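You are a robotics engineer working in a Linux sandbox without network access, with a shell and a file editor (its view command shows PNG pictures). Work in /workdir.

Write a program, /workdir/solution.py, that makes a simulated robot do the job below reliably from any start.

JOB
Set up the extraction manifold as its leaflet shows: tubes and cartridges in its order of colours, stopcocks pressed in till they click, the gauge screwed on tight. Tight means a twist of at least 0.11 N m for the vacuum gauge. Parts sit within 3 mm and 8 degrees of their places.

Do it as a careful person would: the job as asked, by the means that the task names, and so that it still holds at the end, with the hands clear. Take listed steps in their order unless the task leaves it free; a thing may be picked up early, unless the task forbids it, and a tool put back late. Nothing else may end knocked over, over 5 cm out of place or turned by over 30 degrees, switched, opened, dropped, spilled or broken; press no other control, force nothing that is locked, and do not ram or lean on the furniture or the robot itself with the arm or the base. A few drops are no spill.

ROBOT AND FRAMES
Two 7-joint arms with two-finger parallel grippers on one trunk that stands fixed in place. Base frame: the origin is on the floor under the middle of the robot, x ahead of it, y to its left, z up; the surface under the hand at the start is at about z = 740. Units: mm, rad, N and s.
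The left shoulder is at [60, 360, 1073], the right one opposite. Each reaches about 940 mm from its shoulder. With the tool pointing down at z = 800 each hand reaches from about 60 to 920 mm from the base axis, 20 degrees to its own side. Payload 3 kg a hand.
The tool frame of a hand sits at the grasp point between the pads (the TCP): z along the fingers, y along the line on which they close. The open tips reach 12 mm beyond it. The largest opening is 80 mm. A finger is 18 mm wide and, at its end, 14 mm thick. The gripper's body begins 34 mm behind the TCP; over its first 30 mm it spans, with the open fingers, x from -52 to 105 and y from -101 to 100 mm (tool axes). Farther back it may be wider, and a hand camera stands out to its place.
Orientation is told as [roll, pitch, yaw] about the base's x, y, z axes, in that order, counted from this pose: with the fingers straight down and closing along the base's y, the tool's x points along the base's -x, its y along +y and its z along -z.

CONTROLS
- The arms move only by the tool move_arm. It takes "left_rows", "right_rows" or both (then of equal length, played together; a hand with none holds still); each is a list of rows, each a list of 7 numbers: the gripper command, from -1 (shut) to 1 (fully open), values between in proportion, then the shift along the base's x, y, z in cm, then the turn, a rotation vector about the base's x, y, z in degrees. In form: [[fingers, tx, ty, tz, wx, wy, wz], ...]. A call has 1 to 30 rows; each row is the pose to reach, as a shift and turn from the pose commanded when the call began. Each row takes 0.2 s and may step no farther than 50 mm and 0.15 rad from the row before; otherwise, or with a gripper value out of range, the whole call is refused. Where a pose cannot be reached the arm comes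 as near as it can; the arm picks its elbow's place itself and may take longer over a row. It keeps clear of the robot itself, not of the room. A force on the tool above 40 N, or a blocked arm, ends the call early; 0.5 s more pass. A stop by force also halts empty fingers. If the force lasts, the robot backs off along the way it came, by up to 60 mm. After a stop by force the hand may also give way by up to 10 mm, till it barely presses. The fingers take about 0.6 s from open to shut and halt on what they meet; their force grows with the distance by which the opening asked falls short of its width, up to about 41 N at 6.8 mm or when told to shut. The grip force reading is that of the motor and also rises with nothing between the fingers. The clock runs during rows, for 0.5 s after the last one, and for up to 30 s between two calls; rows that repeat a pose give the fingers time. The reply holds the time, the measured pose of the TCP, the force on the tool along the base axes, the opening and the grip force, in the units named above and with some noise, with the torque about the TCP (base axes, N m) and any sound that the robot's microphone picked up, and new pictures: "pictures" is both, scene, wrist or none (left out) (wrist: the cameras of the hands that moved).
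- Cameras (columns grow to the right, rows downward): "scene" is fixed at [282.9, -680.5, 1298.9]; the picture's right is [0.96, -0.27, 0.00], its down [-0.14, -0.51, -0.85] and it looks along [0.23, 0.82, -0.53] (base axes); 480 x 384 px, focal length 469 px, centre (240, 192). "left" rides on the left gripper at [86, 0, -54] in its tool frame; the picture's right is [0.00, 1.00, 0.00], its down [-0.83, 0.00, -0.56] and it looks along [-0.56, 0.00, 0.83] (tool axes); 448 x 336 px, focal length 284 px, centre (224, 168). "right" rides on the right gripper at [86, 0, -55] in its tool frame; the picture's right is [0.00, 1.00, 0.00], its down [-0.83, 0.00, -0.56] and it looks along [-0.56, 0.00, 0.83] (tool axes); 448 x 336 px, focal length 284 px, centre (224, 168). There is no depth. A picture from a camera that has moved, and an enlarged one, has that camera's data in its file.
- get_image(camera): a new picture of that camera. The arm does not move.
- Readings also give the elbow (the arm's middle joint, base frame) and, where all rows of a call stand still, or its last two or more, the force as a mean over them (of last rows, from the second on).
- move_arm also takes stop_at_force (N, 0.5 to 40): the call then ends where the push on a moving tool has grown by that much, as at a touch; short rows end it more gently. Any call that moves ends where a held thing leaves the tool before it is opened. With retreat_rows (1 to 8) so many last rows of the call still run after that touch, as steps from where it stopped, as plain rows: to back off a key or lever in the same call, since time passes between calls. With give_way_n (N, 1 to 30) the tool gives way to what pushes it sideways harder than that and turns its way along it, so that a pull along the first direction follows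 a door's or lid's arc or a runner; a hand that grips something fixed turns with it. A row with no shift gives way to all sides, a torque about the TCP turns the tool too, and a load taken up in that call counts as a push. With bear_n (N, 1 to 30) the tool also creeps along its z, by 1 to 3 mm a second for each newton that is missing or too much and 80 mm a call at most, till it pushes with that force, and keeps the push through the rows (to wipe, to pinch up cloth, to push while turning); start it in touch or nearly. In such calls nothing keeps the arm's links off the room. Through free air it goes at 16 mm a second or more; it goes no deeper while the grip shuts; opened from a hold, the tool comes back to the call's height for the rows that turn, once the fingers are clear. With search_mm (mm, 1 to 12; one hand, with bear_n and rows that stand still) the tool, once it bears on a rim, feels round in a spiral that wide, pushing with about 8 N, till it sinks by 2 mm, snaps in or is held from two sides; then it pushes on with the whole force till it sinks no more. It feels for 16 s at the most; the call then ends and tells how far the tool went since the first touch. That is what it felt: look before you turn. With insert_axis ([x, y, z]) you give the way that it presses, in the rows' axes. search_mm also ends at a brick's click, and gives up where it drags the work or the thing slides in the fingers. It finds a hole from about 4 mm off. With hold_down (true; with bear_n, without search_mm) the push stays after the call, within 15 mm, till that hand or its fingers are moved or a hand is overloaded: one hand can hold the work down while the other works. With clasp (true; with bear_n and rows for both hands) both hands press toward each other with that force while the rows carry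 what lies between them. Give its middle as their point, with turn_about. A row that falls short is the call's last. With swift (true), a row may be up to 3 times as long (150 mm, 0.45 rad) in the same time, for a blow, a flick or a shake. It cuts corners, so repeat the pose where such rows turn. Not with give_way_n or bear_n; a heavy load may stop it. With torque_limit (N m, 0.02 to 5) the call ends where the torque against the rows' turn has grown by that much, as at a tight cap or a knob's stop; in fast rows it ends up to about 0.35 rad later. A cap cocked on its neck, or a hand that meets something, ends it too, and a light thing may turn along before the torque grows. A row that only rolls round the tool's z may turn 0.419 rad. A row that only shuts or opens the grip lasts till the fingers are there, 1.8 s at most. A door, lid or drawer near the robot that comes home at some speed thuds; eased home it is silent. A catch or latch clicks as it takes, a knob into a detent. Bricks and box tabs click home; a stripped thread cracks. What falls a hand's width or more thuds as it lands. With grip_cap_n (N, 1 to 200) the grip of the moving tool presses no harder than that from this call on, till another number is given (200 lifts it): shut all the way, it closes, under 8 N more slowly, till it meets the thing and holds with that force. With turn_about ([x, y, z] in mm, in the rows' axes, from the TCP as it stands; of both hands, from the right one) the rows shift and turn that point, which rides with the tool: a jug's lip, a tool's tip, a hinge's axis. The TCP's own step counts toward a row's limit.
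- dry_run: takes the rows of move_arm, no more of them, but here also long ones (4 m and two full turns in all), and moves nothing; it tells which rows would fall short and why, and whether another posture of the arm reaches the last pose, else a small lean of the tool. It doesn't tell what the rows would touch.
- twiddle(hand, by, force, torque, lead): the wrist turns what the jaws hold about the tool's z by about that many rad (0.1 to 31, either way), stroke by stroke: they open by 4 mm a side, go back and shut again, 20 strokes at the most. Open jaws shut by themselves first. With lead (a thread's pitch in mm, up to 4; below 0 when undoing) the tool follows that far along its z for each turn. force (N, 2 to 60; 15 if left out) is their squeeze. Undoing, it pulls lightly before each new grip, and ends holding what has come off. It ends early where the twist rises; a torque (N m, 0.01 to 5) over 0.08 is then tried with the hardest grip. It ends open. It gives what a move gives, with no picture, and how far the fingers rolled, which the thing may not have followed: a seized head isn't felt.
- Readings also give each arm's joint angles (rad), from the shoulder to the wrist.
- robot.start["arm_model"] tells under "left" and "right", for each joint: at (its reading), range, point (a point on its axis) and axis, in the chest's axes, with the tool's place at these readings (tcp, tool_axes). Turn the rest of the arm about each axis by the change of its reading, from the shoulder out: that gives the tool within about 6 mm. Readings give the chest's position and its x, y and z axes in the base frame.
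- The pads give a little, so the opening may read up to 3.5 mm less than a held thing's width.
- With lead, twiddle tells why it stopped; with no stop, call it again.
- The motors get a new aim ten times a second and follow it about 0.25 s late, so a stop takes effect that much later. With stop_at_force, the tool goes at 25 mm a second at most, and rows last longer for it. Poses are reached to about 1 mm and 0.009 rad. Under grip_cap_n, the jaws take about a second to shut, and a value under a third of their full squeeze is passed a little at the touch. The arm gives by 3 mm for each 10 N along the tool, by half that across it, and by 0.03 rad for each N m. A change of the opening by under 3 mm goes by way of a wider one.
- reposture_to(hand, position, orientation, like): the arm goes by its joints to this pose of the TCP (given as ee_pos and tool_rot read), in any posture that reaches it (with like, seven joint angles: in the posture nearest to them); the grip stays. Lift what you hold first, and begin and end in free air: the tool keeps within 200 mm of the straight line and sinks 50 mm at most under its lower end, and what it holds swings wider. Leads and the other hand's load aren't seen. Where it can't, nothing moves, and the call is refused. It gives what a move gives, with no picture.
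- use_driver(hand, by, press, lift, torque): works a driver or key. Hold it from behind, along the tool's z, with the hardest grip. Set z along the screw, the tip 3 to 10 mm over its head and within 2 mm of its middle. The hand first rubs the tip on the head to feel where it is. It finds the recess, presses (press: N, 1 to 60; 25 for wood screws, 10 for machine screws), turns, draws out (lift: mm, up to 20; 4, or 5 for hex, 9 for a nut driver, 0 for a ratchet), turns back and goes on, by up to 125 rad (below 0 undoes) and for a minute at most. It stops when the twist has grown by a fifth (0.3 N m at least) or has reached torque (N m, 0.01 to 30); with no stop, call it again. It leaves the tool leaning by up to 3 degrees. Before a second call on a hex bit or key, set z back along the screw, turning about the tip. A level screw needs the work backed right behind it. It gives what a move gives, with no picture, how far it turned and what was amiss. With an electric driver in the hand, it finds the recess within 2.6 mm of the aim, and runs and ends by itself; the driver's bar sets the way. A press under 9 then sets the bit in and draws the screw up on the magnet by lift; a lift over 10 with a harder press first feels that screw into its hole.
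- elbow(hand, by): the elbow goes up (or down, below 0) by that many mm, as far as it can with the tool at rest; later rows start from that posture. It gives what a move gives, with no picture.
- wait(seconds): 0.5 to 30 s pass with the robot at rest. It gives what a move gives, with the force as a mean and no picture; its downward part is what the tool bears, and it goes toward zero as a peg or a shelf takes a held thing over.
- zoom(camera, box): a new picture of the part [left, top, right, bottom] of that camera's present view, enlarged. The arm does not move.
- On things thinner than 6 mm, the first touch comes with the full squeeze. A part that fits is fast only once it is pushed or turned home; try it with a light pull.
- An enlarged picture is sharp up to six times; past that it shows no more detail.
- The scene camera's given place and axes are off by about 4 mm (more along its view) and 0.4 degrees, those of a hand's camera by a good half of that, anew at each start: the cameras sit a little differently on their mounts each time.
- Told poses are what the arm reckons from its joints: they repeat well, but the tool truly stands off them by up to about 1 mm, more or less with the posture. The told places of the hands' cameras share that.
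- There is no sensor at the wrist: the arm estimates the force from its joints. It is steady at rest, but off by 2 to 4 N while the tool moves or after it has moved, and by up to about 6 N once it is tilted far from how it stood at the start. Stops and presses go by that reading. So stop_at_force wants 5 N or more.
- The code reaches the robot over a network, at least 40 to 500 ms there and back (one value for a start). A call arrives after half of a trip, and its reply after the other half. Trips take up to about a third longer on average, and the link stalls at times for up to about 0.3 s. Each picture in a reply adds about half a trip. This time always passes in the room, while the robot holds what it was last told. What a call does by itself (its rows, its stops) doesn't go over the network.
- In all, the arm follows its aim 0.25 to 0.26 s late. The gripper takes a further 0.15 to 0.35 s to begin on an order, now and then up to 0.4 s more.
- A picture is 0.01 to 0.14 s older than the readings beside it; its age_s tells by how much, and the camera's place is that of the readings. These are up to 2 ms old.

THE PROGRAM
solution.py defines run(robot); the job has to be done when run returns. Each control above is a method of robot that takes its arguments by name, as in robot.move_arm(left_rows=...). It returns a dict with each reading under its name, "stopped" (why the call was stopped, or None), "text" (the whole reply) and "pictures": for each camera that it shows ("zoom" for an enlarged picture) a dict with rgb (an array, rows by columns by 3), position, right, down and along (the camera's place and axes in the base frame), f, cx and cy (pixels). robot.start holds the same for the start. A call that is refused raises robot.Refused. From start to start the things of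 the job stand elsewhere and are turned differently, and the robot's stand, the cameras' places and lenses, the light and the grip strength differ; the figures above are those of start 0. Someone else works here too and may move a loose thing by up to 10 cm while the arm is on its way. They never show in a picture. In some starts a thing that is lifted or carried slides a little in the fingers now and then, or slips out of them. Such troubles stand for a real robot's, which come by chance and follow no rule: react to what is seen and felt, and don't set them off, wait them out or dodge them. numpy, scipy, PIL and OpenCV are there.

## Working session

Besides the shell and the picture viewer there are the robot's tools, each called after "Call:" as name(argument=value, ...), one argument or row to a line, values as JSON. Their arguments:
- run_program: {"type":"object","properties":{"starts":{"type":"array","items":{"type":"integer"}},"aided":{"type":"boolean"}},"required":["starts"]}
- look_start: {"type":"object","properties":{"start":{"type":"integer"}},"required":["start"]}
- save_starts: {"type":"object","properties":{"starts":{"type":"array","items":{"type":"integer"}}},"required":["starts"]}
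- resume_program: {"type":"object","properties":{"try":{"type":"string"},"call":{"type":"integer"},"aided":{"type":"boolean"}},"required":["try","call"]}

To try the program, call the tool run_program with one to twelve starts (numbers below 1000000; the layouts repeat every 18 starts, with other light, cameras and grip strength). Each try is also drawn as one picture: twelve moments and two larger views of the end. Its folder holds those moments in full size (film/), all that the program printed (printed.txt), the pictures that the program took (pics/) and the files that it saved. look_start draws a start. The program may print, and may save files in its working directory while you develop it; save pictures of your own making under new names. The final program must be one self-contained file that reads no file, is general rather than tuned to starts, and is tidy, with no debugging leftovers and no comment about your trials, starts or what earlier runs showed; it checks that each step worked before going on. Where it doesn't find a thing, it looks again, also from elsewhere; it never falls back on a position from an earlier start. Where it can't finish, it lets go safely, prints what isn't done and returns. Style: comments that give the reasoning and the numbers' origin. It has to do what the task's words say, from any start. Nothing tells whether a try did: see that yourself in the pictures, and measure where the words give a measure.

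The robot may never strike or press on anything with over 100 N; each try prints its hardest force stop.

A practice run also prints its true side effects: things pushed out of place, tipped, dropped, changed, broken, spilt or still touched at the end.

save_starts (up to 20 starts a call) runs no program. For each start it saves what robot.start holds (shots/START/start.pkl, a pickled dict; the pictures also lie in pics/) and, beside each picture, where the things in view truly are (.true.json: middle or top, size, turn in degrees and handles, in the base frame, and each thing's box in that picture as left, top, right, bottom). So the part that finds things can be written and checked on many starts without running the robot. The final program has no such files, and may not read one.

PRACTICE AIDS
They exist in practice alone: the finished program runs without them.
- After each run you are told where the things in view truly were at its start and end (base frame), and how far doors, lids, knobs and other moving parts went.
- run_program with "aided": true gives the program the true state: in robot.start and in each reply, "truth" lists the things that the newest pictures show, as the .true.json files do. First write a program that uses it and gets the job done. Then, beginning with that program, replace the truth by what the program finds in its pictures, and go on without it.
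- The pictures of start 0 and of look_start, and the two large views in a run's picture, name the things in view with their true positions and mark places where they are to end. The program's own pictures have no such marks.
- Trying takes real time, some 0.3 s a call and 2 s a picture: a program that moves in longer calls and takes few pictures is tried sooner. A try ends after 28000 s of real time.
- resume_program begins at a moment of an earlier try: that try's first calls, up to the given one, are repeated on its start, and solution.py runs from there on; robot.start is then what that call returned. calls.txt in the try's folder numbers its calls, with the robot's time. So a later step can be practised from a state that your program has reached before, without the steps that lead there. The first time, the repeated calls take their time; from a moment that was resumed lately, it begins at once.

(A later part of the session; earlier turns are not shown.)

```bash
cd /workdir; cat src/h_hands.py
```

```text
# --------------------------------------------------------------------------------------------------
# Single acts: picking a thing up, putting it into its place, laying it elsewhere
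# --------------------------------------------------------------------------------------------------

# Where a thing is tried until it goes in, in mm ahead and aside of its aim as the camera sees it. The
# narrowest sockets take a tip that is 1.5 mm off, so tries that lie 2.1 mm apart leave nothing out.
PROBES = [0 * X, 0 * X] + [2.1 * about(Z, turn) @ X for turn in (0, 180, 60, 240, 120, 300)] + [
    3.7 * about(Z, turn) @ X for turn in (0, 180, 30, 210, 150, 330, 90, 270)]


class Seat:
    """The poses in which a thing may be put, and the stopcock that they are on, if any. `entry` tells how
    far over them the thing can first meet a rim, and `end` to where it is lowered: under them, if it is to bear."""

    def __init__(self, poses_, entry, end=-3.0, force=8.0, socket=None):
        self.poses, self.entry, self.end, self.force = np.reshape(poses_, (-1, 4, 4)), entry, end, force
        self.socket = socket
        self.sunk = entry > 100         # in the tank, which the relief takes for solid
        # It is in when it has gone half way or, where it is not to bear, as far as it was meant to.
        self.leeway = 12 if self.sunk else end + 1.5 if end > 0 else entry / 2


class Plan:
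    def __init__(self, cost=np.inf, arm=None, grasp=None, place=None):
        self.cost, self.arm, self.grasp, self.place = cost, arm, grasp, place


def way_out(thing, grip):
    """How the opened hand leaves a thing before it rises, in the tool frame.

    A cartridge's flange is wider than the opened pads, so they first back off it sideways.
    """
    axis = grip[:3, 2]
    return -26 * unit(Z - axis * axis[2]) * (thing.kind == 'cartridge')


class Hands:
    def __init__(self, bench, mover, eyes):
        self.bench, self.mover, self.eyes = bench, mover, eyes
        self.seed = 0                   # of the random grasps; a new one after each trouble

    def grasps(self, thing, seat, room):
        """The ways to take a thing as it lies or stands now: for putting it on the seat, if there is one."""
        if thing.kind == 'tank':
            leads = (seat.poses[0] - thing.T)[:3, 3] @ thing.T[:3, 0] > 0
            return roomy(room, top_grasps(thing, WALL if leads else -WALL))
        if not thing.slender or thing.upright and thing.kind in HOLDS:
            return roomy(room, top_grasps(thing))
        grasps = lying_grasps(thing, seat is not None, room, self.seed)
        if seat and thing.kind == 'stopcock' and not self.bench.level(thing.points(2)):
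            grasps.costs = grasps.costs + 4         # on the rim its height is too uncertain for so short a hold
        return grasps

    def plan(self, thing, seat=None, arm=None, room=None):
        """The best arm, grasp and pose on the seat. If an arm is given, it is over the thing already."""
        room, best = room or self.bench.room([thing]), Plan()
        grasps = self.grasps(thing, seat, room)
        ranks = grasps.ranks()
        if seat:            # each then takes long to weigh, so the dearer ones are thinned out to some 80
            ranks = ranks[np.diff(np.floor(15 * np.log(1 + np.arange(len(ranks) + 1)))) > 0]
        for start, hand in itertools.product(range(0, len(ranks), 90), [arm] if arm else self.mover.arms):
            lot = grasps[ranks[start:start + 90]]
            if lot.costs[0] > best.cost - (1 if start else 0):
                break
            costs = lot.costs + strain(hand, lot.tools, room)
            if arm:
                costs += [arm.off(pose(arm.tool[:3, 3], tool[:3, :3])) / 30 for tool in lot.tools]
            for k in np.argsort(costs)[:40]:
                if costs[k] > best.cost - 0.2 or costs[k] == np.inf:
                    break
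                extra, place = self.best_place(hand, thing, lot[k:k + 1], seat, room) if seat else (0, None)
                if costs[k] + extra < best.cost:
                    best = Plan(costs[k] + extra, hand, lot[k:k + 1], place)
        return best

    def best_place(self, arm, thing, grasp, seat, room):
        """The cost of the easiest of the seat's poses for a thing so held, and that pose."""
        grip, tips = grasp.grips[0], finger_skin(grasp.shut[0] + 6)
        tools, out = seat.poses @ inverse(grip), way_out(thing, grip)
        free = room.relief(4).rise(tools, np.r_[HAND, HAND + out]) < 0
        if not seat.sunk:
            free &= room.relief(1.5).rise(tools, np.r_[tips, tips + out / 2, tips + out]) < 0
        if not free.any():
            return np.inf, None
        costs = strain(arm, tools[free], room)
        if out.any():
            costs = np.maximum(costs, strain(arm, tools[free] @ pose(out), room))
        if not seat.sunk:
            costs += 2 * (room.relief(5).rise(tools[free], np.r_[tips, tips + out]) > 0)
        return costs.min(), seat.poses[free][costs.argmin()]

    def take(self, thing, seat=None):
        """Shuts a hand on a thing. Returns the arm and the pose that the thing is to have on the seat."""
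        plan = self.plan(thing, seat)
        if not plan.arm:
            raise Trouble(f'no hand has room to take the {thing.name}')
        arm = plan.arm
        self.mover.travel(arm, shifted(plan.grasp.tools[0], (60 if thing.slender else 90) * Z), plan.grasp.widths[0])
        # Someone may have moved it while the hand was on its way.
        self.eyes.inspect(thing, arm)
        plan = self.plan(thing, seat, arm)
        if not plan.arm:
            raise Trouble(f'the {arm.name} hand has no room to take the {thing.name}')
        tool, width = plan.grasp.tools[0], plan.grasp.shut[0]
        self.mover.travel(arm, shifted(tool, 40 * Z), plan.grasp.widths[0])
        arm.move(shifted(tool, 24 * Z), step=9) or arm.move(tool, step=4, stop_at_force=9)
        if arm.tool[2, 3] > tool[2, 3] + 2.5:           # a touch nearer than that is only the ground
            arm.move(shifted(arm.tool, 45 * Z), step=15)
            self.eyes.doubt(thing)
            raise Trouble(f'the fingers met something on their way down to the {thing.name}')
        # Tubes are of thin glass. A part that is only shifted may be held by its tip, which must not sink into a pad.
        squeeze = 12 if thing.slender and not seat else 20 if thing.kind == 'tube' else 200
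        arm.move(arm.tool if arm.reply['stopped'] else tool, opening=0, hold=3, grip_cap_n=squeeze)
        if arm.gap < width - 5:         # the pads give by up to 3.5 mm
            arm.move(arm.tool, shifted(arm.tool, 45 * Z), step=15, opening=width + 4)
            self.eyes.doubt(thing)
            raise Trouble(f'the fingers missed the {thing.name}')
        if arm.gap < width + 3:         # the pads have squared and centred it
            arm.grip = shifted(plan.grasp.grips[0], carry(inverse(arm.tool), tool[:3, 3]) * (1, 0, 1))
        else:
            arm.grip = inverse(arm.tool) @ thing.T
        return arm, plan.place

    def pick(self, thing, seat=None):
        """Takes a thing and lifts it."""
        arm, place = self.take(thing, seat)
        arm.load, thing.source, thing.propped = thing, arm.tool @ arm.grip, False
        if thing.kind == 'stopcock' and thing.from_hole:
            # Should it have snapped in, it would take the lid along; a twist of 5 degrees frees it.
            arm.move(nudged(arm.tool, np.r_[0.5 * Z, 11 * Z], thing.middle), hold=1)
        if arm.move(shifted(arm.tool, 45 * Z), step=12):
            raise Trouble(f'the {thing.name} did not come up')
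        return arm, place

    def lower(self, arm, place, force, step):
        """Lowers the held thing toward a pose until it bears with that force."""
        return arm.move(place @ inverse(arm.grip), step=step, stop_at_force=force)

    def insert(self, arm, place, seat):
        """Brings the held thing to its pose on the seat, feeling about for the way in where it meets a rim."""
        thing, height = arm.load, seat.entry + 3
        if not self.eyes.measure_grip(arm):
            raise Trouble(f'the {thing.name} does not sit square in the fingers')
        self.mover.travel(arm, shifted(place, (seat.entry + 12) * Z) @ inverse(arm.grip))
        facing = axes(Z, (arm.tool @ arm.mount)[:3, 2])
        for aside in PROBES:
            self.eyes.measure_grip(arm, seat.socket)        # it may slide on the way, or from being pressed on a rim
            if seat.socket:
                place = pose(carry(seat.socket.T, 25 * Z), place[:3, :3])
            aim = shifted(place, facing @ aside)
            arm.move(shifted(aim, height * Z) @ inverse(arm.grip), step=8, hold=1)
            self.lower(arm, shifted(aim, seat.end * Z), seat.force, 3.5 if seat.sunk else 1.5)
            short = (thing.T - place)[2, 3]
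            if short < seat.leeway:
                return
            height = max(short, min(seat.entry, short + 5)) + 4
            arm.move(shifted(arm.tool, (height - short) * Z))
        raise Trouble(f'the {thing.name} does not go in')

    def let_go(self, arm, rise=60, out=(0, 0, 0)):
        """Opens by 3 mm a side or a little more, and leaves the thing where it is."""
        arm.load = None
        arm.move(arm.tool, opening=max(arm.gap, 15) + 7, hold=2)
        away = arm.tool @ pose(out)
        arm.move(away, shifted(away, 20 * Z), step=10)
        arm.move(shifted(away, rise * Z))

    def put(self, arm, place, seat, rise=60):
        """Inserts the held thing, lets go of it, and looks whether it has stayed."""
        thing = arm.load
        self.insert(arm, place, seat)
        self.let_go(arm, rise, way_out(thing, arm.grip))
        self.check(thing, place, arm)

    def check(self, thing, place, arm=None):
        """Looks whether a thing is at its place. One that stands in a narrow socket can only be turned in it."""
        thing.T, thing.source, thing.placed = place, None, True
        for looker in (arm, None):
            self.eyes.inspect(thing, looker)
            off = 0 if thing.kind in ('stopcock', 'cartridge') else np.linalg.norm((thing.T - place)[:3, 3])
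            if off < 3.5 and (thing.kind != 'stopcock' or angle(thing.T[:3, 0], place[:3, 0]) < 6):
                return
        thing.placed = False
        raise Trouble(f'the {thing.name} is off its place')

    def set_down(self, arm, place):
        thing = arm.load
        self.mover.travel(arm, shifted(place, 16 * Z) @ inverse(arm.grip))
        self.lower(arm, place, 8, 3)
        self.let_go(arm)
        if not thing.slender:           # it has dropped flat on its foot
            thing.T = pose((*thing.T[:2, 3], self.bench.ground(thing.middle)), about(Z, heading(thing.T[:3, 0])))

    def press(self, top):
        """Presses down on a point with the ends of the fingers, at 12 N."""
        arm, tool = self.mover.handiest(spun(pose(top + 16 * Z, DOWN), 30), self.bench.room())
        self.mover.travel(arm, shifted(tool, 10 * Z), 4)
        arm.move(shifted(tool, -14 * Z), step=2, stop_at_force=12)
        arm.move(shifted(tool, 30 * Z), step=15)

    def clear_spot(self, arm, seat):
        """Where to lay the held part, and turned how, for a hand to take it from there to the seat with ease."""
        bench, part, hands = self.bench, arm.load, self.mover.arms
        room = bench.room([part], finished=True)
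        grasps = self.grasps(part, seat, Room([], []))
        grasp = grasps[[grasps.costs.argmin()]]
        now, later = inverse(arm.grip), inverse(grasp.grips[0])
        if part.slender:            # if it is held aslant, it will fall flat
            later = pose(part.core, part.T[:3, :3].T @ bench.resting(part, part.T)[:3, :3]) @ pose(-part.core) @ later
        onward = np.minimum([self.best_place(hand, part, grasp, seat, bench.room([part]))[0] for hand in hands], 20)
        # The tray, and the table for 180 mm on either side of it; the nearest places first.
        grid = np.stack(np.meshgrid(np.arange(-160, 81, 20), np.arange(-540, 521, 20), [0]), -1).reshape(-1, 3)
        places = carry(bench.tray.T, grid)
        places[:, 2] = bench.ground(places)
        places = places[np.argsort(np.linalg.norm(places - part.middle, axis=1))]
        held = np.r_[part.skin, carry(now, finger_skin(arm.gap + 8))]
        lowest = carry(part.T, held)[:, 2].min()
        for space, most in ((60, 3), (35, 8)):          # from all other things, and the strain that will do
            free = places[Relief([solid.grown(space) for solid in room.solids], 0).under(places) == 0]
            for lot in np.split(free, range(60, len(free), 60)):
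                steps = [np.r_[(place - part.middle)[:2], place[2] + 1 - lowest, 0, 0, yaw]
                         for place in lot for yaw in range(0, 360, 30)]
                drops = np.reshape([nudged(part.T, step, part.middle) for step in steps], (-1, 4, 4))
                drops = drops[room.relief(15, 0).rise(drops, held) < 0]
                # The ground must be level under it, and for as far as it may roll.
                drops = drops[bench.level(riding(drops, part.skin[::9])[..., None, :]
                                          + space / 4 * np.array([X, Y, -X, -Y]), (1, 2))]
                for tool in (now, later):
                    drops = drops[room.relief(15, 2).rise(drops @ tool, HAND) < 0]
                taking = [strain(hand, drops @ later, room) + cost for hand, cost in zip(hands, onward - onward.min())]
                costs = strain(arm, drops @ now, room) + np.min(taking, 0)
                if (costs < most).any():
                    return drops[(costs + np.linalg.norm(drops[:, :3, 3] - part.middle, axis=1) / 150).argmin()]
        raise Trouble(f'there is no clear spot for the {part.name}')

    def shift(self, part, seat=None):
        """Lays a part down elsewhere, and finds how it lies there. A port stands in for a seat not yet known."""
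        goal = {'gauge': (0, -143, 76), 'lid': (0, 0, TANK_TOP)}.get(part.kind, (0, PLACES[0], 170))
        arm, _ = self.pick(part)
        self.set_down(arm, self.clear_spot(arm, seat or Seat(spun(self.bench.home @ pose(goal), 30), 0)))
        point = part.middle
        if part.slender:            # it has rolled or swung as the pads let go
            arm = self.mover.vantage(point, 220)
            if not self.eyes.locate(part, arm.look(around(point, 60)), point):
                part.lose()
                raise Trouble(f'the {part.name} did not stay where it was laid')

    def drag(self, place):
        """Draws the tank along the tray by the long wall that leads.

        The pads cannot hold its 18 N level, so it is lifted no more than takes the weight off its feet:
        by 9 mm, of which the arm's sag takes 6. Rows count from the pose that was commanded, so under
        that load all of the move has to be one call. Hanging askew, the tank comes down some 8 mm ahead.
        """
        tank = self.bench.tank
        arm, _ = self.take(tank, Seat(place, TANK_TOP))
        aim = place @ pose(np.clip(carry(inverse(place), tank.T[:3, 3])[0], -8, 8) * X)
        path = [shifted(T, height * Z) for T, height in ((tank.T, 5), (tank.T, 9), (aim, 9), (aim, 4), (aim, 0))]
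        arm.move(*(T @ inverse(arm.grip) for T in path), step=max(apart(tank.T, aim) / 16, 6))
        self.bench.stand_tank(shifted(place, (arm.tool @ arm.grip - aim)[:3, 3] * (1, 1, 0)))
        self.let_go(arm)
        self.eyes.inspect(tank)
        if apart(tank.T, place) > 25:
            raise Trouble('the tank did not follow the hand')

    def put_back(self, arm):
        """Returns the held thing to where it was taken; one that stood in a hole must find that again."""
        thing = arm.load
        if thing.from_hole and self.eyes.measure_grip(arm):
            self.insert(arm, thing.source, Seat(thing.source, *((30, 1) if thing.kind == 'tube' else (7.8, 3))))
            self.let_go(arm)
        else:
            self.set_down(arm, shifted(thing.source, Z))

    def recover(self):
        """After a trouble the hands come up, and are emptied."""
        self.seed += 1
        for arm in self.mover.arms:
            if arm not in self.mover.parked:
                if not arm.load and arm.opening == 0:
                    arm.move(arm.tool, opening=arm.gap + 7, hold=2)
                arm.move(shifted(arm.tool, 40 * Z), step=15)
                if arm.load:
                    self.put_back(arm)
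```

```bash
cd /workdir; cat src/i_job.py
```

```text
# --------------------------------------------------------------------------------------------------
# The job, in the leaflet's order
# --------------------------------------------------------------------------------------------------

TRIES = 8               # of each step
# Costs of plans. A plain grasp with room to spare costs 2; one with only 1.5 mm beside the fingers, 5 more.
EASY, SHIFTING = 6.0, 4.0


class Job:
    def __init__(self, robot):
        self.robot, self.bench = robot, Bench()
        self.mover = Mover(robot, self.bench)
        self.eyes = Eyes(self.bench, self.mover)
        self.hands = Hands(self.bench, self.mover, self.eyes)
        self.tight = False

    def attempt(self, step, *arguments):
        for again in range(TRIES):
            try:
                if again:
                    self.hands.recover()
                return step(*arguments)
            except Exception as trouble:            # a refused call or a failed fit is a trouble like any other
                print(f'Trouble: {trouble}.')
        raise Trouble(f'it went wrong {TRIES} times over')

    def do(self):
        """Goes through the leaflet's steps, and once more through those that the last look finds undone."""
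        bench = self.bench
        self.eyes.survey()
        self.attempt(self.sink_carrier)
        for colour, y in zip(bench.order, PLACES):
            self.attempt(self.stand_tube, next(tube for tube in bench.tubes if tube.colour == colour), y)
        self.clear_round_tank()
        self.attempt(self.close_lid)
        # The inner ports come first, while the hand can still get at them past the outer ones.
        inner_first = sorted(zip(bench.order, PLACES), key=lambda pair: abs(pair[1]))
        for _ in range(2):
            for colour, y in inner_first:
                if not self.stopcock_at(y):
                    self.attempt(self.press_stopcock, y)
            for colour, y in inner_first:
                cartridge = next(part for part in bench.cartridges if part.colour == colour)
                if not cartridge.placed:
                    self.attempt(self.plug_cartridge, cartridge, y)
            self.attempt(self.click_again)
            if not bench.gauge.placed:
                self.attempt(self.set_gauge)
                self.attempt(self.tighten_gauge)
            self.review()
            if not self.undone():
                break

    def sink_carrier(self):
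        """It is held by its 14 mm post, and stands 11 mm up in the tank."""
        carrier, tank = self.bench.carrier, self.bench.tank
        self.eyes.find(carrier)
        self.eyes.inspect(tank)
        seat = Seat(spun(tank.T @ pose(11 * Z), 180), TANK_TOP - 11)
        arm, place = self.hands.pick(carrier, seat)
        self.hands.put(arm, place, seat, 110)

    def stand_tube(self, tube, y):
        """Only when they close across the tank do the fingers pass its rim. They let go 3 mm short."""
        carrier, hands = self.bench.carrier, self.hands
        self.eyes.find(tube)
        if not tube.upright:
            self.rack_tube(tube, BLOCK_PLACES)
        y *= np.sign(carrier.T[:3, 1] @ self.bench.tank.T[:3, 1])
        seat = Seat(spun(carrier.T @ pose((0, y, 3.6)), 180), TANK_TOP - 14.6, 3)
        if np.linalg.norm((tube.T - seat.poses[0])[:3, 3]) < 3.5:          # it has fallen into its own hole
            return hands.check(tube, seat.poses[0])
        if hands.plan(tube, seat).cost > EASY:
            self.rack_tube(tube, BLOCK_PLACES[:1])
        hands.put(*hands.pick(tube, seat), seat)

    def rack_tube(self, tube, holes):
        """Stands a tube in the empty block: one that has fallen, or one that the other hand must take over."""
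        tray = self.bench.tray.T
        seat = Seat([spun(tray @ pose(hole), 15) for hole in holes], 30, force=10)
        self.hands.put(*self.fetch([tube], seat), seat)
        tube.T, tube.placed = pose(tube.T[:3, 3], tray[:3, :3]), False

    def shift_cost(self, part, room=None):
        return self.hands.plan(part, room=room).cost

    def hemmed_in(self):
        """The parts that would be hard to get at beside the built-up manifold. The hand is at ease 150 mm from it."""
        bench = self.bench
        later = bench.room([bench.tank, bench.lid, *bench.mounted(), *bench.scattered()], finished=True)
        return [part for part in bench.scattered()
                if from_tank(bench.home, part.middle) < 150 and self.shift_cost(part, later) > EASY]

    def clear_round_tank(self):
        """Shifts those parts now, while the tank can still be gripped by its wall and drawn away from them."""
        bench = self.bench
        self.eyes.look_for(bench.parts)
        try:
            for _ in bench.scattered():
                parts = self.hemmed_in()
                if not parts:
                    break
                self.attempt(self.free, min(parts, key=self.shift_cost))
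        finally:
            if apart(bench.tank.T, bench.home) > 12:
                self.hands.recover()
                self.attempt(self.move_tank, bench.home)

    def make_room(self, part):
        """Moves the tank as far from a part as the hand needs: on the tray, and clear of racks and leaflet."""
        bench, tank = self.bench, self.bench.tank
        places = np.array([bench.home @ pose((x, y, 0)) for x in range(-140, 61, 10) for y in range(-60, 231, 10)])
        bare = bench.room([tank, *bench.parts])
        tools = [places @ pose((-WALL, 0, 118), about(Z, yaw) @ DOWN) for yaw in (90, 270)]
        costs = np.min([strain(arm, tool, bare) for arm in self.mover.arms for tool in tools], 0)
        costs += np.linalg.norm((places - tank.T)[:, :3, 3], axis=1) / 30
        for other, where in self.in_way(places).items():
            costs[where] += self.shift_cost(other) if other in (bench.lid, *bench.scattered()) else np.inf
        distances = np.array([from_tank(place, part.middle) for place in places])
        best, least = None, self.shift_cost(part, Room(bare.solids + tank.solids(), bare.floors))
        for distance in (70, 100, 130, 170):
            k = np.where(distances > distance, costs, np.inf).argmin()
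            if distances[k] > distance and costs[k] < np.inf:
                room = Room(bare.solids + [solid.at(places[k]) for solid in tank.bulk], bare.floors)
                cost = self.shift_cost(part, room) + costs[k] / 5
                best, least = (places[k], cost) if cost < least else (best, least)
        if best is not None:
            self.move_tank(best)

    def in_way(self, places):
        """The loose parts that are in the tank's way to any of these places, and to which of them."""
        tank = self.bench.tank
        hits = {part: swept(tank.solids(), (places - tank.T)[:, :3, 3], carry(part.T, part.skin))
                for part in self.bench.parts if part.T is not None and not part.placed}
        return {part: where for part, where in hits.items() if where.any()}

    def move_tank(self, place):
        """Moves the tank with all that is in it, after clearing its way."""
        bench = self.bench
        bench.berth = place
        for part in sorted(self.in_way(place[None]), key=self.shift_cost):
            self.hands.shift(part)
        bench.berth = bench.home
        self.attempt(self.hands.drag, place)

    def free(self, part, seat=None):
        """Shifts a part to a clear spot, and before it what keeps the hand from it: other parts, or the tank."""
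        bench = self.bench
        self.eyes.find(part)
        movable = not bench.lid.placed
        for _ in range(4):
            cost = self.shift_cost(part)
            if cost < EASY:
                break
            near = {other: self.shift_cost(other) for other in bench.scattered()
                    if other is not part and np.linalg.norm(other.middle - part.middle) < 130}
            near = {other: effort for other, effort in near.items() if effort < 2 * EASY}
            if near and self.shift_cost(part, bench.room([part, *near])) + 2 < cost:
                self.hands.shift(min(near, key=lambda other: near[other] + np.linalg.norm(other.middle - part.middle) / 50
                                     + min(self.shift_cost(part, bench.room([part, other])), 30)))
            elif movable and self.shift_cost(part, bench.room([part, *near, bench.tank, *bench.mounted()])) + 2 < cost:
                self.make_room(part)
                movable = False
            else:
                break
        self.hands.shift(part, seat)

    def fetch(self, parts, seat):
        """Picks up the handiest of these lying parts so that it can be stood on the seat."""
        hands = self.hands
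        costs = [hands.plan(part, seat).cost for part in parts]
        part = parts[int(np.argmin(costs))]
        if min(costs) > EASY + 2:
            shifts = [self.shift_cost(part) for part in parts]
            if min(costs) == np.inf or min(costs) > min(shifts) + SHIFTING:
                part = parts[int(np.argmin(shifts))]
                self.free(part, seat)
        return hands.pick(part, seat)

    def close_lid(self):
        lid, tank = self.bench.lid, self.bench.tank
        self.eyes.find(lid)
        seat = Seat(spun(tank.T @ pose((TANK_TOP - PLUG) * Z), 180), PLUG, force=10)
        arm, place = self.hands.pick(lid, seat)
        self.hands.insert(arm, place, seat)
        self.hands.let_go(arm)
        self.hands.check(lid, place)

    def port(self, y):
        """Where a stopcock sits at this y of the tank, with its handle to the front as the leaflet shows."""
        lid, front = self.bench.lid.T, self.bench.tank.T[:3, 0]
        return lid @ pose(R=about(Z, 0 if lid[:3, 0] @ front > 0 else 180)) @ pose((0, y, LID_TOP), about(Z, 180))

    def stopcock_at(self, y):
        return next((part for part in self.bench.stopcocks
                     if part.placed and np.linalg.norm((part.T - self.port(y))[:3, 3]) < 10), None)

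    def unclicked(self):
        """How many of the stopcocks in the lid have, by ear, not clicked in or come loose again."""
        return sum(part.placed for part in self.bench.stopcocks) - sum(arm.clicks for arm in self.mover.arms)

    def press_stopcock(self, y):
        """Stands a stopcock loosely in an outer port, takes it anew from above, and presses it home.

        Once it has clicked it no longer turns, and the way it lay decides where its handle points in
        the first grasp. Let go 4 mm short, it drops into the port without a click.
        """
        bench, hands = self.bench, self.hands
        loose = [part for part in bench.stopcocks if not part.placed]
        self.eyes.look_for(loose)
        loose = [part for part in loose if part.T is not None]
        if not loose:
            raise Trouble('no loose stopcock is to be seen')
        stopcock = next((part for part in loose if part.upright), None)
        if not stopcock:
            outer = [self.port(end) for end in ((y,) if abs(y) == PLACES[0] else (PLACES[0], PLACES[-1]))]
            seat = Seat([spun(port, 15) for port in outer], 8.8, 4, 13)
            arm, place = self.fetch(loose, seat)
            stopcock = arm.load
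            hands.insert(arm, place, seat)
            hands.let_go(arm)
            stopcock.T = shifted(place, Z)
        seat = Seat(self.port(y), 8.8, force=13)
        arm, place = hands.pick(stopcock, seat)
        clicks = arm.clicks
        hands.insert(arm, place, seat)
        if arm.clicks == clicks:
            hands.lower(arm, shifted(stopcock.T, -6 * Z), 20, 1.5)
        hands.let_go(arm)
        hands.check(stopcock, place, arm)
        if self.unclicked() > 0:
            hands.press(carry(stopcock.T, 25 * Z))

    def plug_cartridge(self, cartridge, y):
        """Its tip goes 10 mm into the stopcock, till its shoulder bears."""
        self.eyes.find(cartridge)
        stopcock = self.stopcock_at(y)
        seat = Seat(spun(stopcock.T @ pose(25 * Z), 15), 9.8, force=14, socket=stopcock)
        self.hands.put(*self.fetch([cartridge], seat), seat)

    def click_again(self):
        """A push from the side can pop a stopcock out of its catch; one on its cartridge clicks it back in."""
        for cartridge in self.bench.cartridges:
            if self.unclicked() > 0:
                self.hands.press(carry(cartridge.T, 66 * Z))

    def set_gauge(self):
        """Its neck drops 6 mm over the valve's stud before the thread takes."""
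        gauge = self.bench.gauge
        self.eyes.find(gauge)
        seat = Seat(spun(self.bench.tank.T @ pose((0, -143, 76)), 15), 6)
        arm, place = self.fetch([gauge], seat)
        self.hands.put(arm, place, seat)

    def tighten_gauge(self):
        """Turns it 40 degrees at a time, which is all that the hand can swing beside the tank.

        The thread is 4 turns long. The pads slip at 0.3 N m, so 0.2 leaves a margin on either side.
        """
        gauge, room = self.bench.gauge, self.bench.room([self.bench.gauge])
        # The two ends of a stroke, with the camera away from the tank.
        ends = poses(carry(gauge.T, 34 * Z), self.bench.tank.T[:3, :3] @ turned('Z', (110, 70)) @ DOWN)
        arm = min(self.mover.arms, key=lambda hand: strain(hand, ends, room).sum())
        self.mover.travel(arm, shifted(ends[0], 50 * Z), 50)
        if arm.move(ends[0], step=5, stop_at_force=10, grip_cap_n=200):
            raise Trouble('the fingers met something on their way down to the gauge')
        stops = 0
        for stroke in range(60):
            arm.move(shifted(ends[0], -min(stroke / 9, 4) * Z), opening=48)
            arm.note(self.robot.twiddle(hand=arm.name, by=0.7, force=15, torque=0.2, lead=1))
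            stops = stops + 1 if 'rose to the torque' in (arm.reply['stopped'] or '') else 0
            if stops == 2:          # a second stroke confirms that it was the gauge that resisted
                break
        arm.move(shifted(arm.tool, 60 * Z), step=15, opening=50)
        self.tight = stops == 2
        if not self.tight:
            raise Trouble('the gauge does not come tight')

    def review(self):
        """Looks at the manifold from the front, for parts that later work has knocked off or raised."""
        bench = self.bench
        arm = self.mover.vantage(carry(bench.tank.T, 180 * Z), 280, unit((0.85, 0, -0.5)))
        for part in (*bench.stopcocks, *bench.cartridges):
            try:
                self.eyes.inspect(part, arm)
            except Trouble as trouble:
                print(f'Trouble: {trouble}.')
        for part in bench.cartridges:
            if part.placed and part.T[2, 3] > self.port(0)[2, 3] + 25 + 2.5:
                self.hands.press(carry(part.T, 66 * Z))

    def undone(self):
        return ([part.name for part in self.bench.parts if not part.placed]
                + ['clicking every stopcock in'] * (self.unclicked() > 0) + ['tightening the gauge'] * (not self.tight))

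    def withdraw(self):
        for arm in self.mover.arms:
            try:
                if arm.load:
                    self.hands.set_down(arm, shifted(arm.load.source, Z))
                self.mover.park(arm)
            except (Trouble, self.robot.Refused) as trouble:
                print(f'Trouble: {trouble}.')


def run(robot):
    job = Job(robot)
    try:
        job.do()
    except Exception as trouble:
        print(f'Stopping: {trouble}.')
    job.withdraw()
    print(f'Not done: {", ".join(job.undone())}.' if job.undone() else 'The manifold is set up.')
```

```bash
cd /workdir; cat src/g_eyes.py
```

```text
# --------------------------------------------------------------------------------------------------
# Finding things and measuring them
# --------------------------------------------------------------------------------------------------

# How far a guess may be off, along and about x, y and z: on known level ground, and on any other.
LEVEL, UNEVEN = (5, 5, 0.3, 0.1, 0.1, 3), (5, 5, 3, 1.5, 1.5, 3)
SEEN = 0.25             # a thing that is there has steps under 0.3 to 0.9 of its edges, bare ground under 0.1
# The yaws at which a larger thing is looked for, and a score between those of true and of false finds.
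SEARCHES = {'lid': (range(0, 180, 5), 0.55), 'carrier': (range(0, 180, 5), 0.45), 'gauge': ((0,), 0.75)}
# Places to look down on, in the tray's frame. The first two see nearly all of the bench; the others
# see what the tank and the racks hide from those, and the edges.
LOOKOUTS = [(-60, -300, 0), (60, 40, 0), (110, -230, 0), (-170, -90, 0), (-130, 200, 0), (-60, -500, 0), (0, -150, 0)]
SIDES = unit([(0.1, 0.3, -1), (0.1, -0.3, -1)])         # two ways of looking, 33 degrees apart


def around(points, reach):
    """The corners of level squares round the points."""
    corners = reach * np.array(list(itertools.product((-1, 1), (-1, 1), (0,))))
    return (np.reshape(points, (-1, 1, 3)) + corners).reshape(-1, 3)


class Eyes:
    def __init__(self, bench, mover):
        self.bench, self.mover = bench, mover

    def survey(self):
        """Finds the tray, the tank, the leaflet with its colours, and as many of the parts as can be seen."""
        bench = self.bench
        for ahead in (520, 640, 420):
            if self.overview(ahead):
                break
        else:
            raise Trouble('the tray with the tank is not to be seen')
        bench.home = bench.berth = bench.tank.T
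        self.read_leaflet()
        self.sort_tubes()
        self.look_for(bench.parts)

    def overview(self, ahead):
        """Both cameras look straight down from half a metre over the table, side by side."""
        bench, arms, pictures = self.bench, self.mover.arms, []
        for arm in arms:
            self.mover.go(arm, pose((ahead, 40 + 240 * arm.side, 1260), axes(-Z, Y)) @ inverse(MOUNT), 80)
            pictures.append(arm.picture())
            arm.calibrate([arm.lens, pictures[-1]])
        views = [arm.view(picture) for arm, picture in zip(arms, pictures)]
        guesses = [pose((ahead + 80, 80, TABLE + TRAY_DEPTH), about(Z, yaw)) for yaw in range(-30, 31, 3)]
        score, guess = search(TRAY, guesses, views, (250, 300, 0), 7)[0]
        if score < 0.3:
            return False
        bench.tray.T = fit(TRAY, guess, views, 10, LEVEL)[0]
        for thing in (bench.lid, bench.carrier, bench.gauge):
            self.spot(thing, views, carry(bench.tray.T, (-40, 0, 0)), (300, 450, 0))
        # The cartridge block and the lid are white, which tells each camera's colour cast.
        whites = carry(bench.tray.T, [(-35 + x, -261 + y, 30) for x in (-12, 0, 12) for y in (-42, 0, 42)])
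        if bench.lid.T is not None:
            whites = np.r_[whites, carry(bench.lid.T, [(x, y, LID_TOP) for x in (-30, 30) for y in (-80, -50, 50, 80)])]
        for arm, view in zip(arms, views):
            if view.shows(whites).any():
                arm.white = np.median(sample(view.rgb, view.pixels(whites[view.shows(whites)])), 0)
        bench.tank.T = bench.tray.T
        return self.measure(bench.tank, [arm.view(picture) for arm, picture in zip(arms, pictures)], True)

    def read_leaflet(self):
        bench = self.bench
        for aside in (0, -90, 90):
            # It leans behind the tray, and is looked at nearly square on.
            arm = self.mover.vantage(carry(bench.tray.T, (215, aside, 105)), 460, unit((0.75, 0, -0.65)))
            view = arm.look()
            guesses = [bench.tray.T @ pose((190, 0, -TRAY_DEPTH), about(Z, yaw)) for yaw in range(-20, 21, 2)]
            score, guess = search(LEAFLET, guesses, [view], (110, 300, 0), 5)[0]
            if score < 0.3:
                continue
            bench.leaflet.T = fit(LEAFLET, guess, [view], 8, LEVEL)[0]
            drawn, paper = [carry(bench.leaflet.T, tube) for tube in DRAWN_TUBES], carry(bench.leaflet.T, BARE_PAPER)
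            view = arm.look(around([*drawn[0], *drawn[-1], *paper], 30))
            bench.order = colour_order([view.at(tube) - np.median(view.at(paper), 0) for tube in drawn])
            if bench.order:
                return
        raise Trouble("the leaflet's colours cannot be read")

    def sort_tubes(self):
        """Tells the tubes in their rack apart by their labels, seen from above and in front."""
        bench = self.bench
        feet = carry(bench.tray.T, RACK_PLACES)
        for back in (120, 220, 170):
            view = self.mover.vantage(feet.mean(0) - back * X, 400).look()
            labels = [foot + 8 * unit((view.eye - foot) * (1, 1, 0)) + np.arange(60, 92, 4)[:, None] * Z for foot in feet]
            order = colour_order([view.at(label) for label in labels])
            if order:
                for tube in bench.tubes:
                    tube.T = pose(feet[order.index(tube.colour)], bench.tray.T[:3, :3])
                return
        raise Trouble('the four tubes are not in their rack')

    def look_for(self, things):
        """Looks round until the place of each is known: first where one was last, then everywhere."""
        for thing in things:
            if thing.T is None and thing.from_hole:         # it may have slipped back in
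                thing.T, thing.source = thing.source, None
                if not self.present(thing):
                    thing.T = None
        lost = [thing for thing in things if thing.T is None and thing.last is not None]
        lookouts = carry(self.bench.tray.T, LOOKOUTS)
        for thing in lost:
            self.track(thing, [thing.last])
        for point in (*(thing.last for thing in lost), *lookouts):
            if any(thing.T is None for thing in things):
                for glimpse in self.scan(point, 400):
                    if any(thing.T is None for thing in things) and self.vacant(glimpse):
                        self.scan(glimpse, 280)
        for thing in lost:
            self.track(thing, lookouts[:3])
            if thing.T is not None and thing.kind in ('lid', 'carrier'):
                self.examine(thing, thing.middle)

    def find(self, *things):
        self.look_for(things)
        for thing in things:
            if thing.T is None:
                raise Trouble(f'the {thing.name} is nowhere to be seen')

    def vacant(self, point, margin=6, but=None):
        """Whether no known part accounts for what is seen at this point."""
        return all(solid.distance(point) > margin
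                   for part in self.bench.parts if part is not but for solid in part.solids())

    def scan(self, place, distance):
        """Looks down on a place for every part that is not known. Returns where some show only in part."""
        bench, glimpses = self.bench, []
        arm = self.mover.vantage(np.r_[place[:2], bench.ground(place)], distance)
        view = arm.look()
        for thing in (bench.lid, bench.carrier, bench.gauge):
            if thing.T is None and not thing.placed:
                self.spot(thing, [view], view.point(view.centre, TABLE + TRAY_DEPTH), (250, 250, 0))
        # Stopcocks come last: by then the ends of the cartridges, which are beige too, are accounted for.
        for alike in (*([part] for part in bench.cartridges + bench.tubes), bench.stopcocks):
            missing = [part for part in alike if part.T is None and not part.placed]
            reach = 55 if alike[0].colour else 30
            for point in self.suspects(missing[0], view) if missing else ():
                if not view.shows(around(point, reach / 2)).all():
                    glimpses.append(point)
                elif missing and self.vacant(point) and self.locate(missing[0], arm.look(around(point, reach)), point):
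                    missing.pop(0)
        return glimpses

    def spot(self, thing, views, middle, span):
        """Searches wide pictures for one of the larger things."""
        yaws, least = SEARCHES[thing.kind]
        guesses = [pose(middle, self.bench.tray.T[:3, :3] @ about(Z, yaw)) for yaw in yaws]
        score, guess = search(thing.shape, guesses, views, span, 5)[0]
        if score > least:
            guess[2, 3] = self.bench.ground(guess[:3, 3])
            thing.T = guess
            if not self.measure(thing, views):
                thing.T = None

    def suspects(self, part, view):
        """The places in a wide picture that have the part's colour and, roughly, its outline."""
        bench = self.bench
        for floor in (TABLE + 4, bench.ground(bench.lid.middle)) if bench.lid.placed else (TABLE + 4,):
            points = spots(view, part.colour or part.kind, floor + 8, bench.room([part]).solids)
            within = np.abs(carry(inverse(bench.tray.T), points) - (-30, -50, 0)) < (330, 560, np.inf)
            for point in points[within.all(1) & (np.abs(bench.ground(points) - floor) < 8)][:12]:
                if search(part.shape, bench.lying_poses(part, point), [view], (16, 16, 0), 2.7)[0][0] > 0.2:
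                    yield point

    def track(self, part, places):
        """Looks for a lost slender part round these places. It need not have come to lie flat, so
        spots of its colour are looked at from two sides, which tells how high they are."""
        bench, kind = self.bench, part.colour or part.kind
        for place in places:
            if part.T is not None or not part.slender:
                return
            place = np.r_[place[:2], bench.ground(place)]
            first, second = (self.mover.vantage(place, 360, way).look() for way in SIDES)
            amount, points = colour_map(second, kind, place[2]), []
            for spot in spots(first, kind, place[2])[:20]:
                sight = first.point(first.pixels(spot), np.arange(TABLE + 5, TABLE + 200, 2)[:, None])
                amounts = sample(amount, second.pixels(sight))
                point = np.median(sight[amounts >= 0.9 * amounts.max()], 0)
                if amounts.max() > 0.8 and all(solid.distance(point) > 6 for solid in bench.coloured()):
                    points.append(point)
            for point in points[:4]:
                if self.examine(part, point):
                    return

    def examine(self, thing, point):
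        """Fits a thing near this point from two sides, however it leans. Returns whether it is there."""
        bench, fits = self.bench, []
        reach = {'stopcock': 25, 'cartridge': 45, 'tube': 55}.get(thing.kind, 110)
        outer = around([point - reach / 2 * Z, point + reach / 2 * Z], reach)
        views = [self.mover.vantage(point, 180 + reach, way).look(outer) for way in SIDES]
        guesses = [pose(point - R @ thing.core, R) for R in thing.attitudes()]
        span = (10, 10, 0) if thing.kind == 'stopcock' else (12, 12, 15)
        guesses = [T for _, T in search(thing.shape, guesses, views, span, 2.5)[:8]]
        if thing.slender:           # its middle looks the same from both ends
            guesses += [T @ pose(2 * thing.core, about(X, 180)) for T in guesses[:3]]
        screens = bench.room([thing, bench.tank]).solids
        for T in guesses:
            for near in (8, 4):
                T, share = fit(thing.shape, T, views, near, (5, 5, 5, 8, 8, 25), T[:3, :3], screens, thing.core)
            fits.append((T, share))
        T, share = max(fits, key=lambda hit: hit[1])
        found = share > SEEN + 0.1 and self.vacant(carry(T, thing.core), 3, thing)
        if found:
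            flat = bench.resting(thing, T) if thing.slender else T
            thing.T, thing.propped = T, angle(T[:3, 2], flat[:3, 2]) > 8 or T[2, 3] > flat[2, 3] + 4
        return found

    def settle(self, part, guess, view):
        """The best fit of a lying part from a rough guess, and its share. On the tray's rim it may lie tipped."""
        bench, screens, fits = self.bench, self.bench.room([part]).solids, []
        # It goes along the line of sight to the height at which it would rest there.
        found = carry(guess, part.core)
        middle = view.point(view.pixels(found), carry(bench.resting(part, guess), part.core)[2])
        guess = bench.resting(part, shifted(guess, middle - found))
        level, basis = bench.level(around(carry(guess, part.skin), 4)), axes(Z, guess[:3, 2])
        spread = (4, 4, 0.5, 5, 1, 6) if level else (4, 4, 1.5, 20, 5, 6)
        for tip in (0,) if level else (0, -8, 8, -16, 16):
            T = nudged(guess, np.r_[0, 0, 0, tip * basis[:, 1]], middle)
            for reach in (6, 3):
                T, share = fit(part.shape, T, [view], reach, spread, basis, screens, part.core)
            # A fit that reaches into another thing by more than the 1.5 mm that the two may be off is less likely.
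            depth = -min(solid.distance(carry(T, part.skin)).min() for solid in screens)
            fits.append((T, share - abs(tip) / 1000 - np.clip(depth - 1.5, 0, 3) / 30))
        return max(fits, key=lambda hit: hit[1])

    def locate(self, part, view, point):
        """Fits a lying part near this point, whichever way it lies. Returns whether it is there.

        Its middle looks the same from both ends, so the best find is set against itself turned round.
        """
        guess = search(part.shape, self.bench.lying_poses(part, point), [view], (18, 18, 0), 2)[0][1]
        first = self.settle(part, guess, view)
        second = self.settle(part, first[0] @ pose(2 * part.core, about(X, 180)), view)
        T, share = max(first, second, key=lambda hit: hit[1])
        found = share > SEEN + 0.05 and self.vacant(carry(T, part.core), 3, part)
        if found:
            part.T = T
        return found

    def measure(self, thing, views, afar=False):
        """Fits a thing anew, within some 8 mm of where it was. Returns whether it is there.

        The tank shows too faintly to be told from other things except as a whole; so only from afar is it
        looked for farther off, and it is never given up for lost.
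        """
        bench = self.bench
        if thing.slender and not (thing.upright or thing.propped):
            return self.locate(thing, views[0], thing.middle)
        span, most = (100, 15) if afar and thing is bench.tank else (8, 6)
        turns = {'stopcock': range(-30, 31, 6), 'tank': range(-most, most + 1, 3), 'lid': range(-6, 7, 3),
                 'carrier': range(-6, 7, 3)}.get(thing.kind, (0,))
        guesses = [thing.T @ pose(R=about(Z, turn)) for turn in turns]
        guess = search(thing.shape, guesses, views, (span, span, 0), 2 + span // 50)[0][1]
        sunk = thing.placed and thing.kind in ('carrier', 'tube')           # those show through the glass
        # Its height is known, unless it reaches onto the tray's rim or has yet to be shown to sit right down.
        level = thing.kind != 'cartridge' and thing.upright and (
            thing.placed or thing is bench.tank or bench.level(thing.points(3)))
        T, share = fit(thing.shape, guess, views, 4, LEVEL if level else UNEVEN,
                       screens=bench.room([thing, bench.tank] if sunk else [thing]).solids)
        if share > SEEN and thing is bench.tank:
            bench.stand_tank(T)
        elif share > SEEN:
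            thing.T = T
        return share > SEEN

    def present(self, thing, arm=None):
        """Measures a thing from where this arm is, and failing that, from two other places."""
        points = thing.points(12 if thing.upright else 22)
        if arm and self.measure(thing, [arm.look(points)]):
            return True
        ways = (0, 0, -1), (0.4, 0, -0.9)
        if thing.slender and thing.upright:         # only from the side does it show that it stands
            ways = (0.8, 0, -0.6), (0, 0, -1) if thing.kind == 'tube' else (0.6, 0.35, -0.7)
        lookers = (self.mover.vantage(thing.middle, 200 if thing.slender else 320, unit(way)) for way in ways)
        return any(self.measure(thing, [looker.look(points)], True) for looker in lookers)

    def inspect(self, thing, arm=None):
        if not self.present(thing, arm):
            if thing is not self.bench.tank:
                thing.lose()
            raise Trouble(f'the {thing.name} is not where it should be')

    def doubt(self, thing):
        """After the fingers have not found a thing as it was seen. The long edges of a lid or carrier
        that has been pushed lengthwise still fit where they were, so the larger things are looked for anew."""
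        if thing.kind in SEARCHES:
            thing.lose()
        else:
            self.inspect(thing)

    def measure_grip(self, arm, socket=None):
        """Fits the held thing in the hand, where it lies square between the pads but may have slid.

        The stopcock that it is to go into is fitted in the same picture, so that the errors of arm
        and camera drop out of the way from one to the other. Returns whether the held thing was made out.
        """
        thing, fits = arm.load, []
        view = arm.look(np.concatenate([part.points(6) for part in (thing, socket) if part]))
        basis = axes(thing.T[:3, 2], np.cross(arm.tool[:3, 1], thing.T[:3, 2]))
        for reach, slide, swing in ((2, 1.5, 3), (7, 4, 8)):
            spread = (slide, 0.4, slide, 0.7, swing, 15 if thing.kind == 'stopcock' else 0.7)
            fits.append(fit(thing.shape, thing.T, [view], reach, spread, basis, (), carry(inverse(arm.grip), 3.35 * Z), 4))
        # The far-reaching fit may be drawn to edges behind the thing, so it counts only if it is clearly better.
        # Close to the camera the lid shows too few edges to tell.
        T, share = fits[fits[1][1] > max(fits[0][1] + 0.09, SEEN) and (thing.kind != 'lid' or fits[0][1] <= SEEN)]
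        if share > SEEN:
            thing.T, arm.grip = T, inverse(arm.tool) @ T
        if socket:          # the picture tells least about how far away it is
            T, found = fit(socket.shape, socket.T, [view], 3, (0.8, 2, 1, 0.1, 0.1, 3), axes(Z, view.camera[:3, 2]),
                           self.bench.room([socket, self.bench.lid]).solids, rounds=4)
            socket.T = T if found > SEEN else socket.T
        return share > SEEN
```

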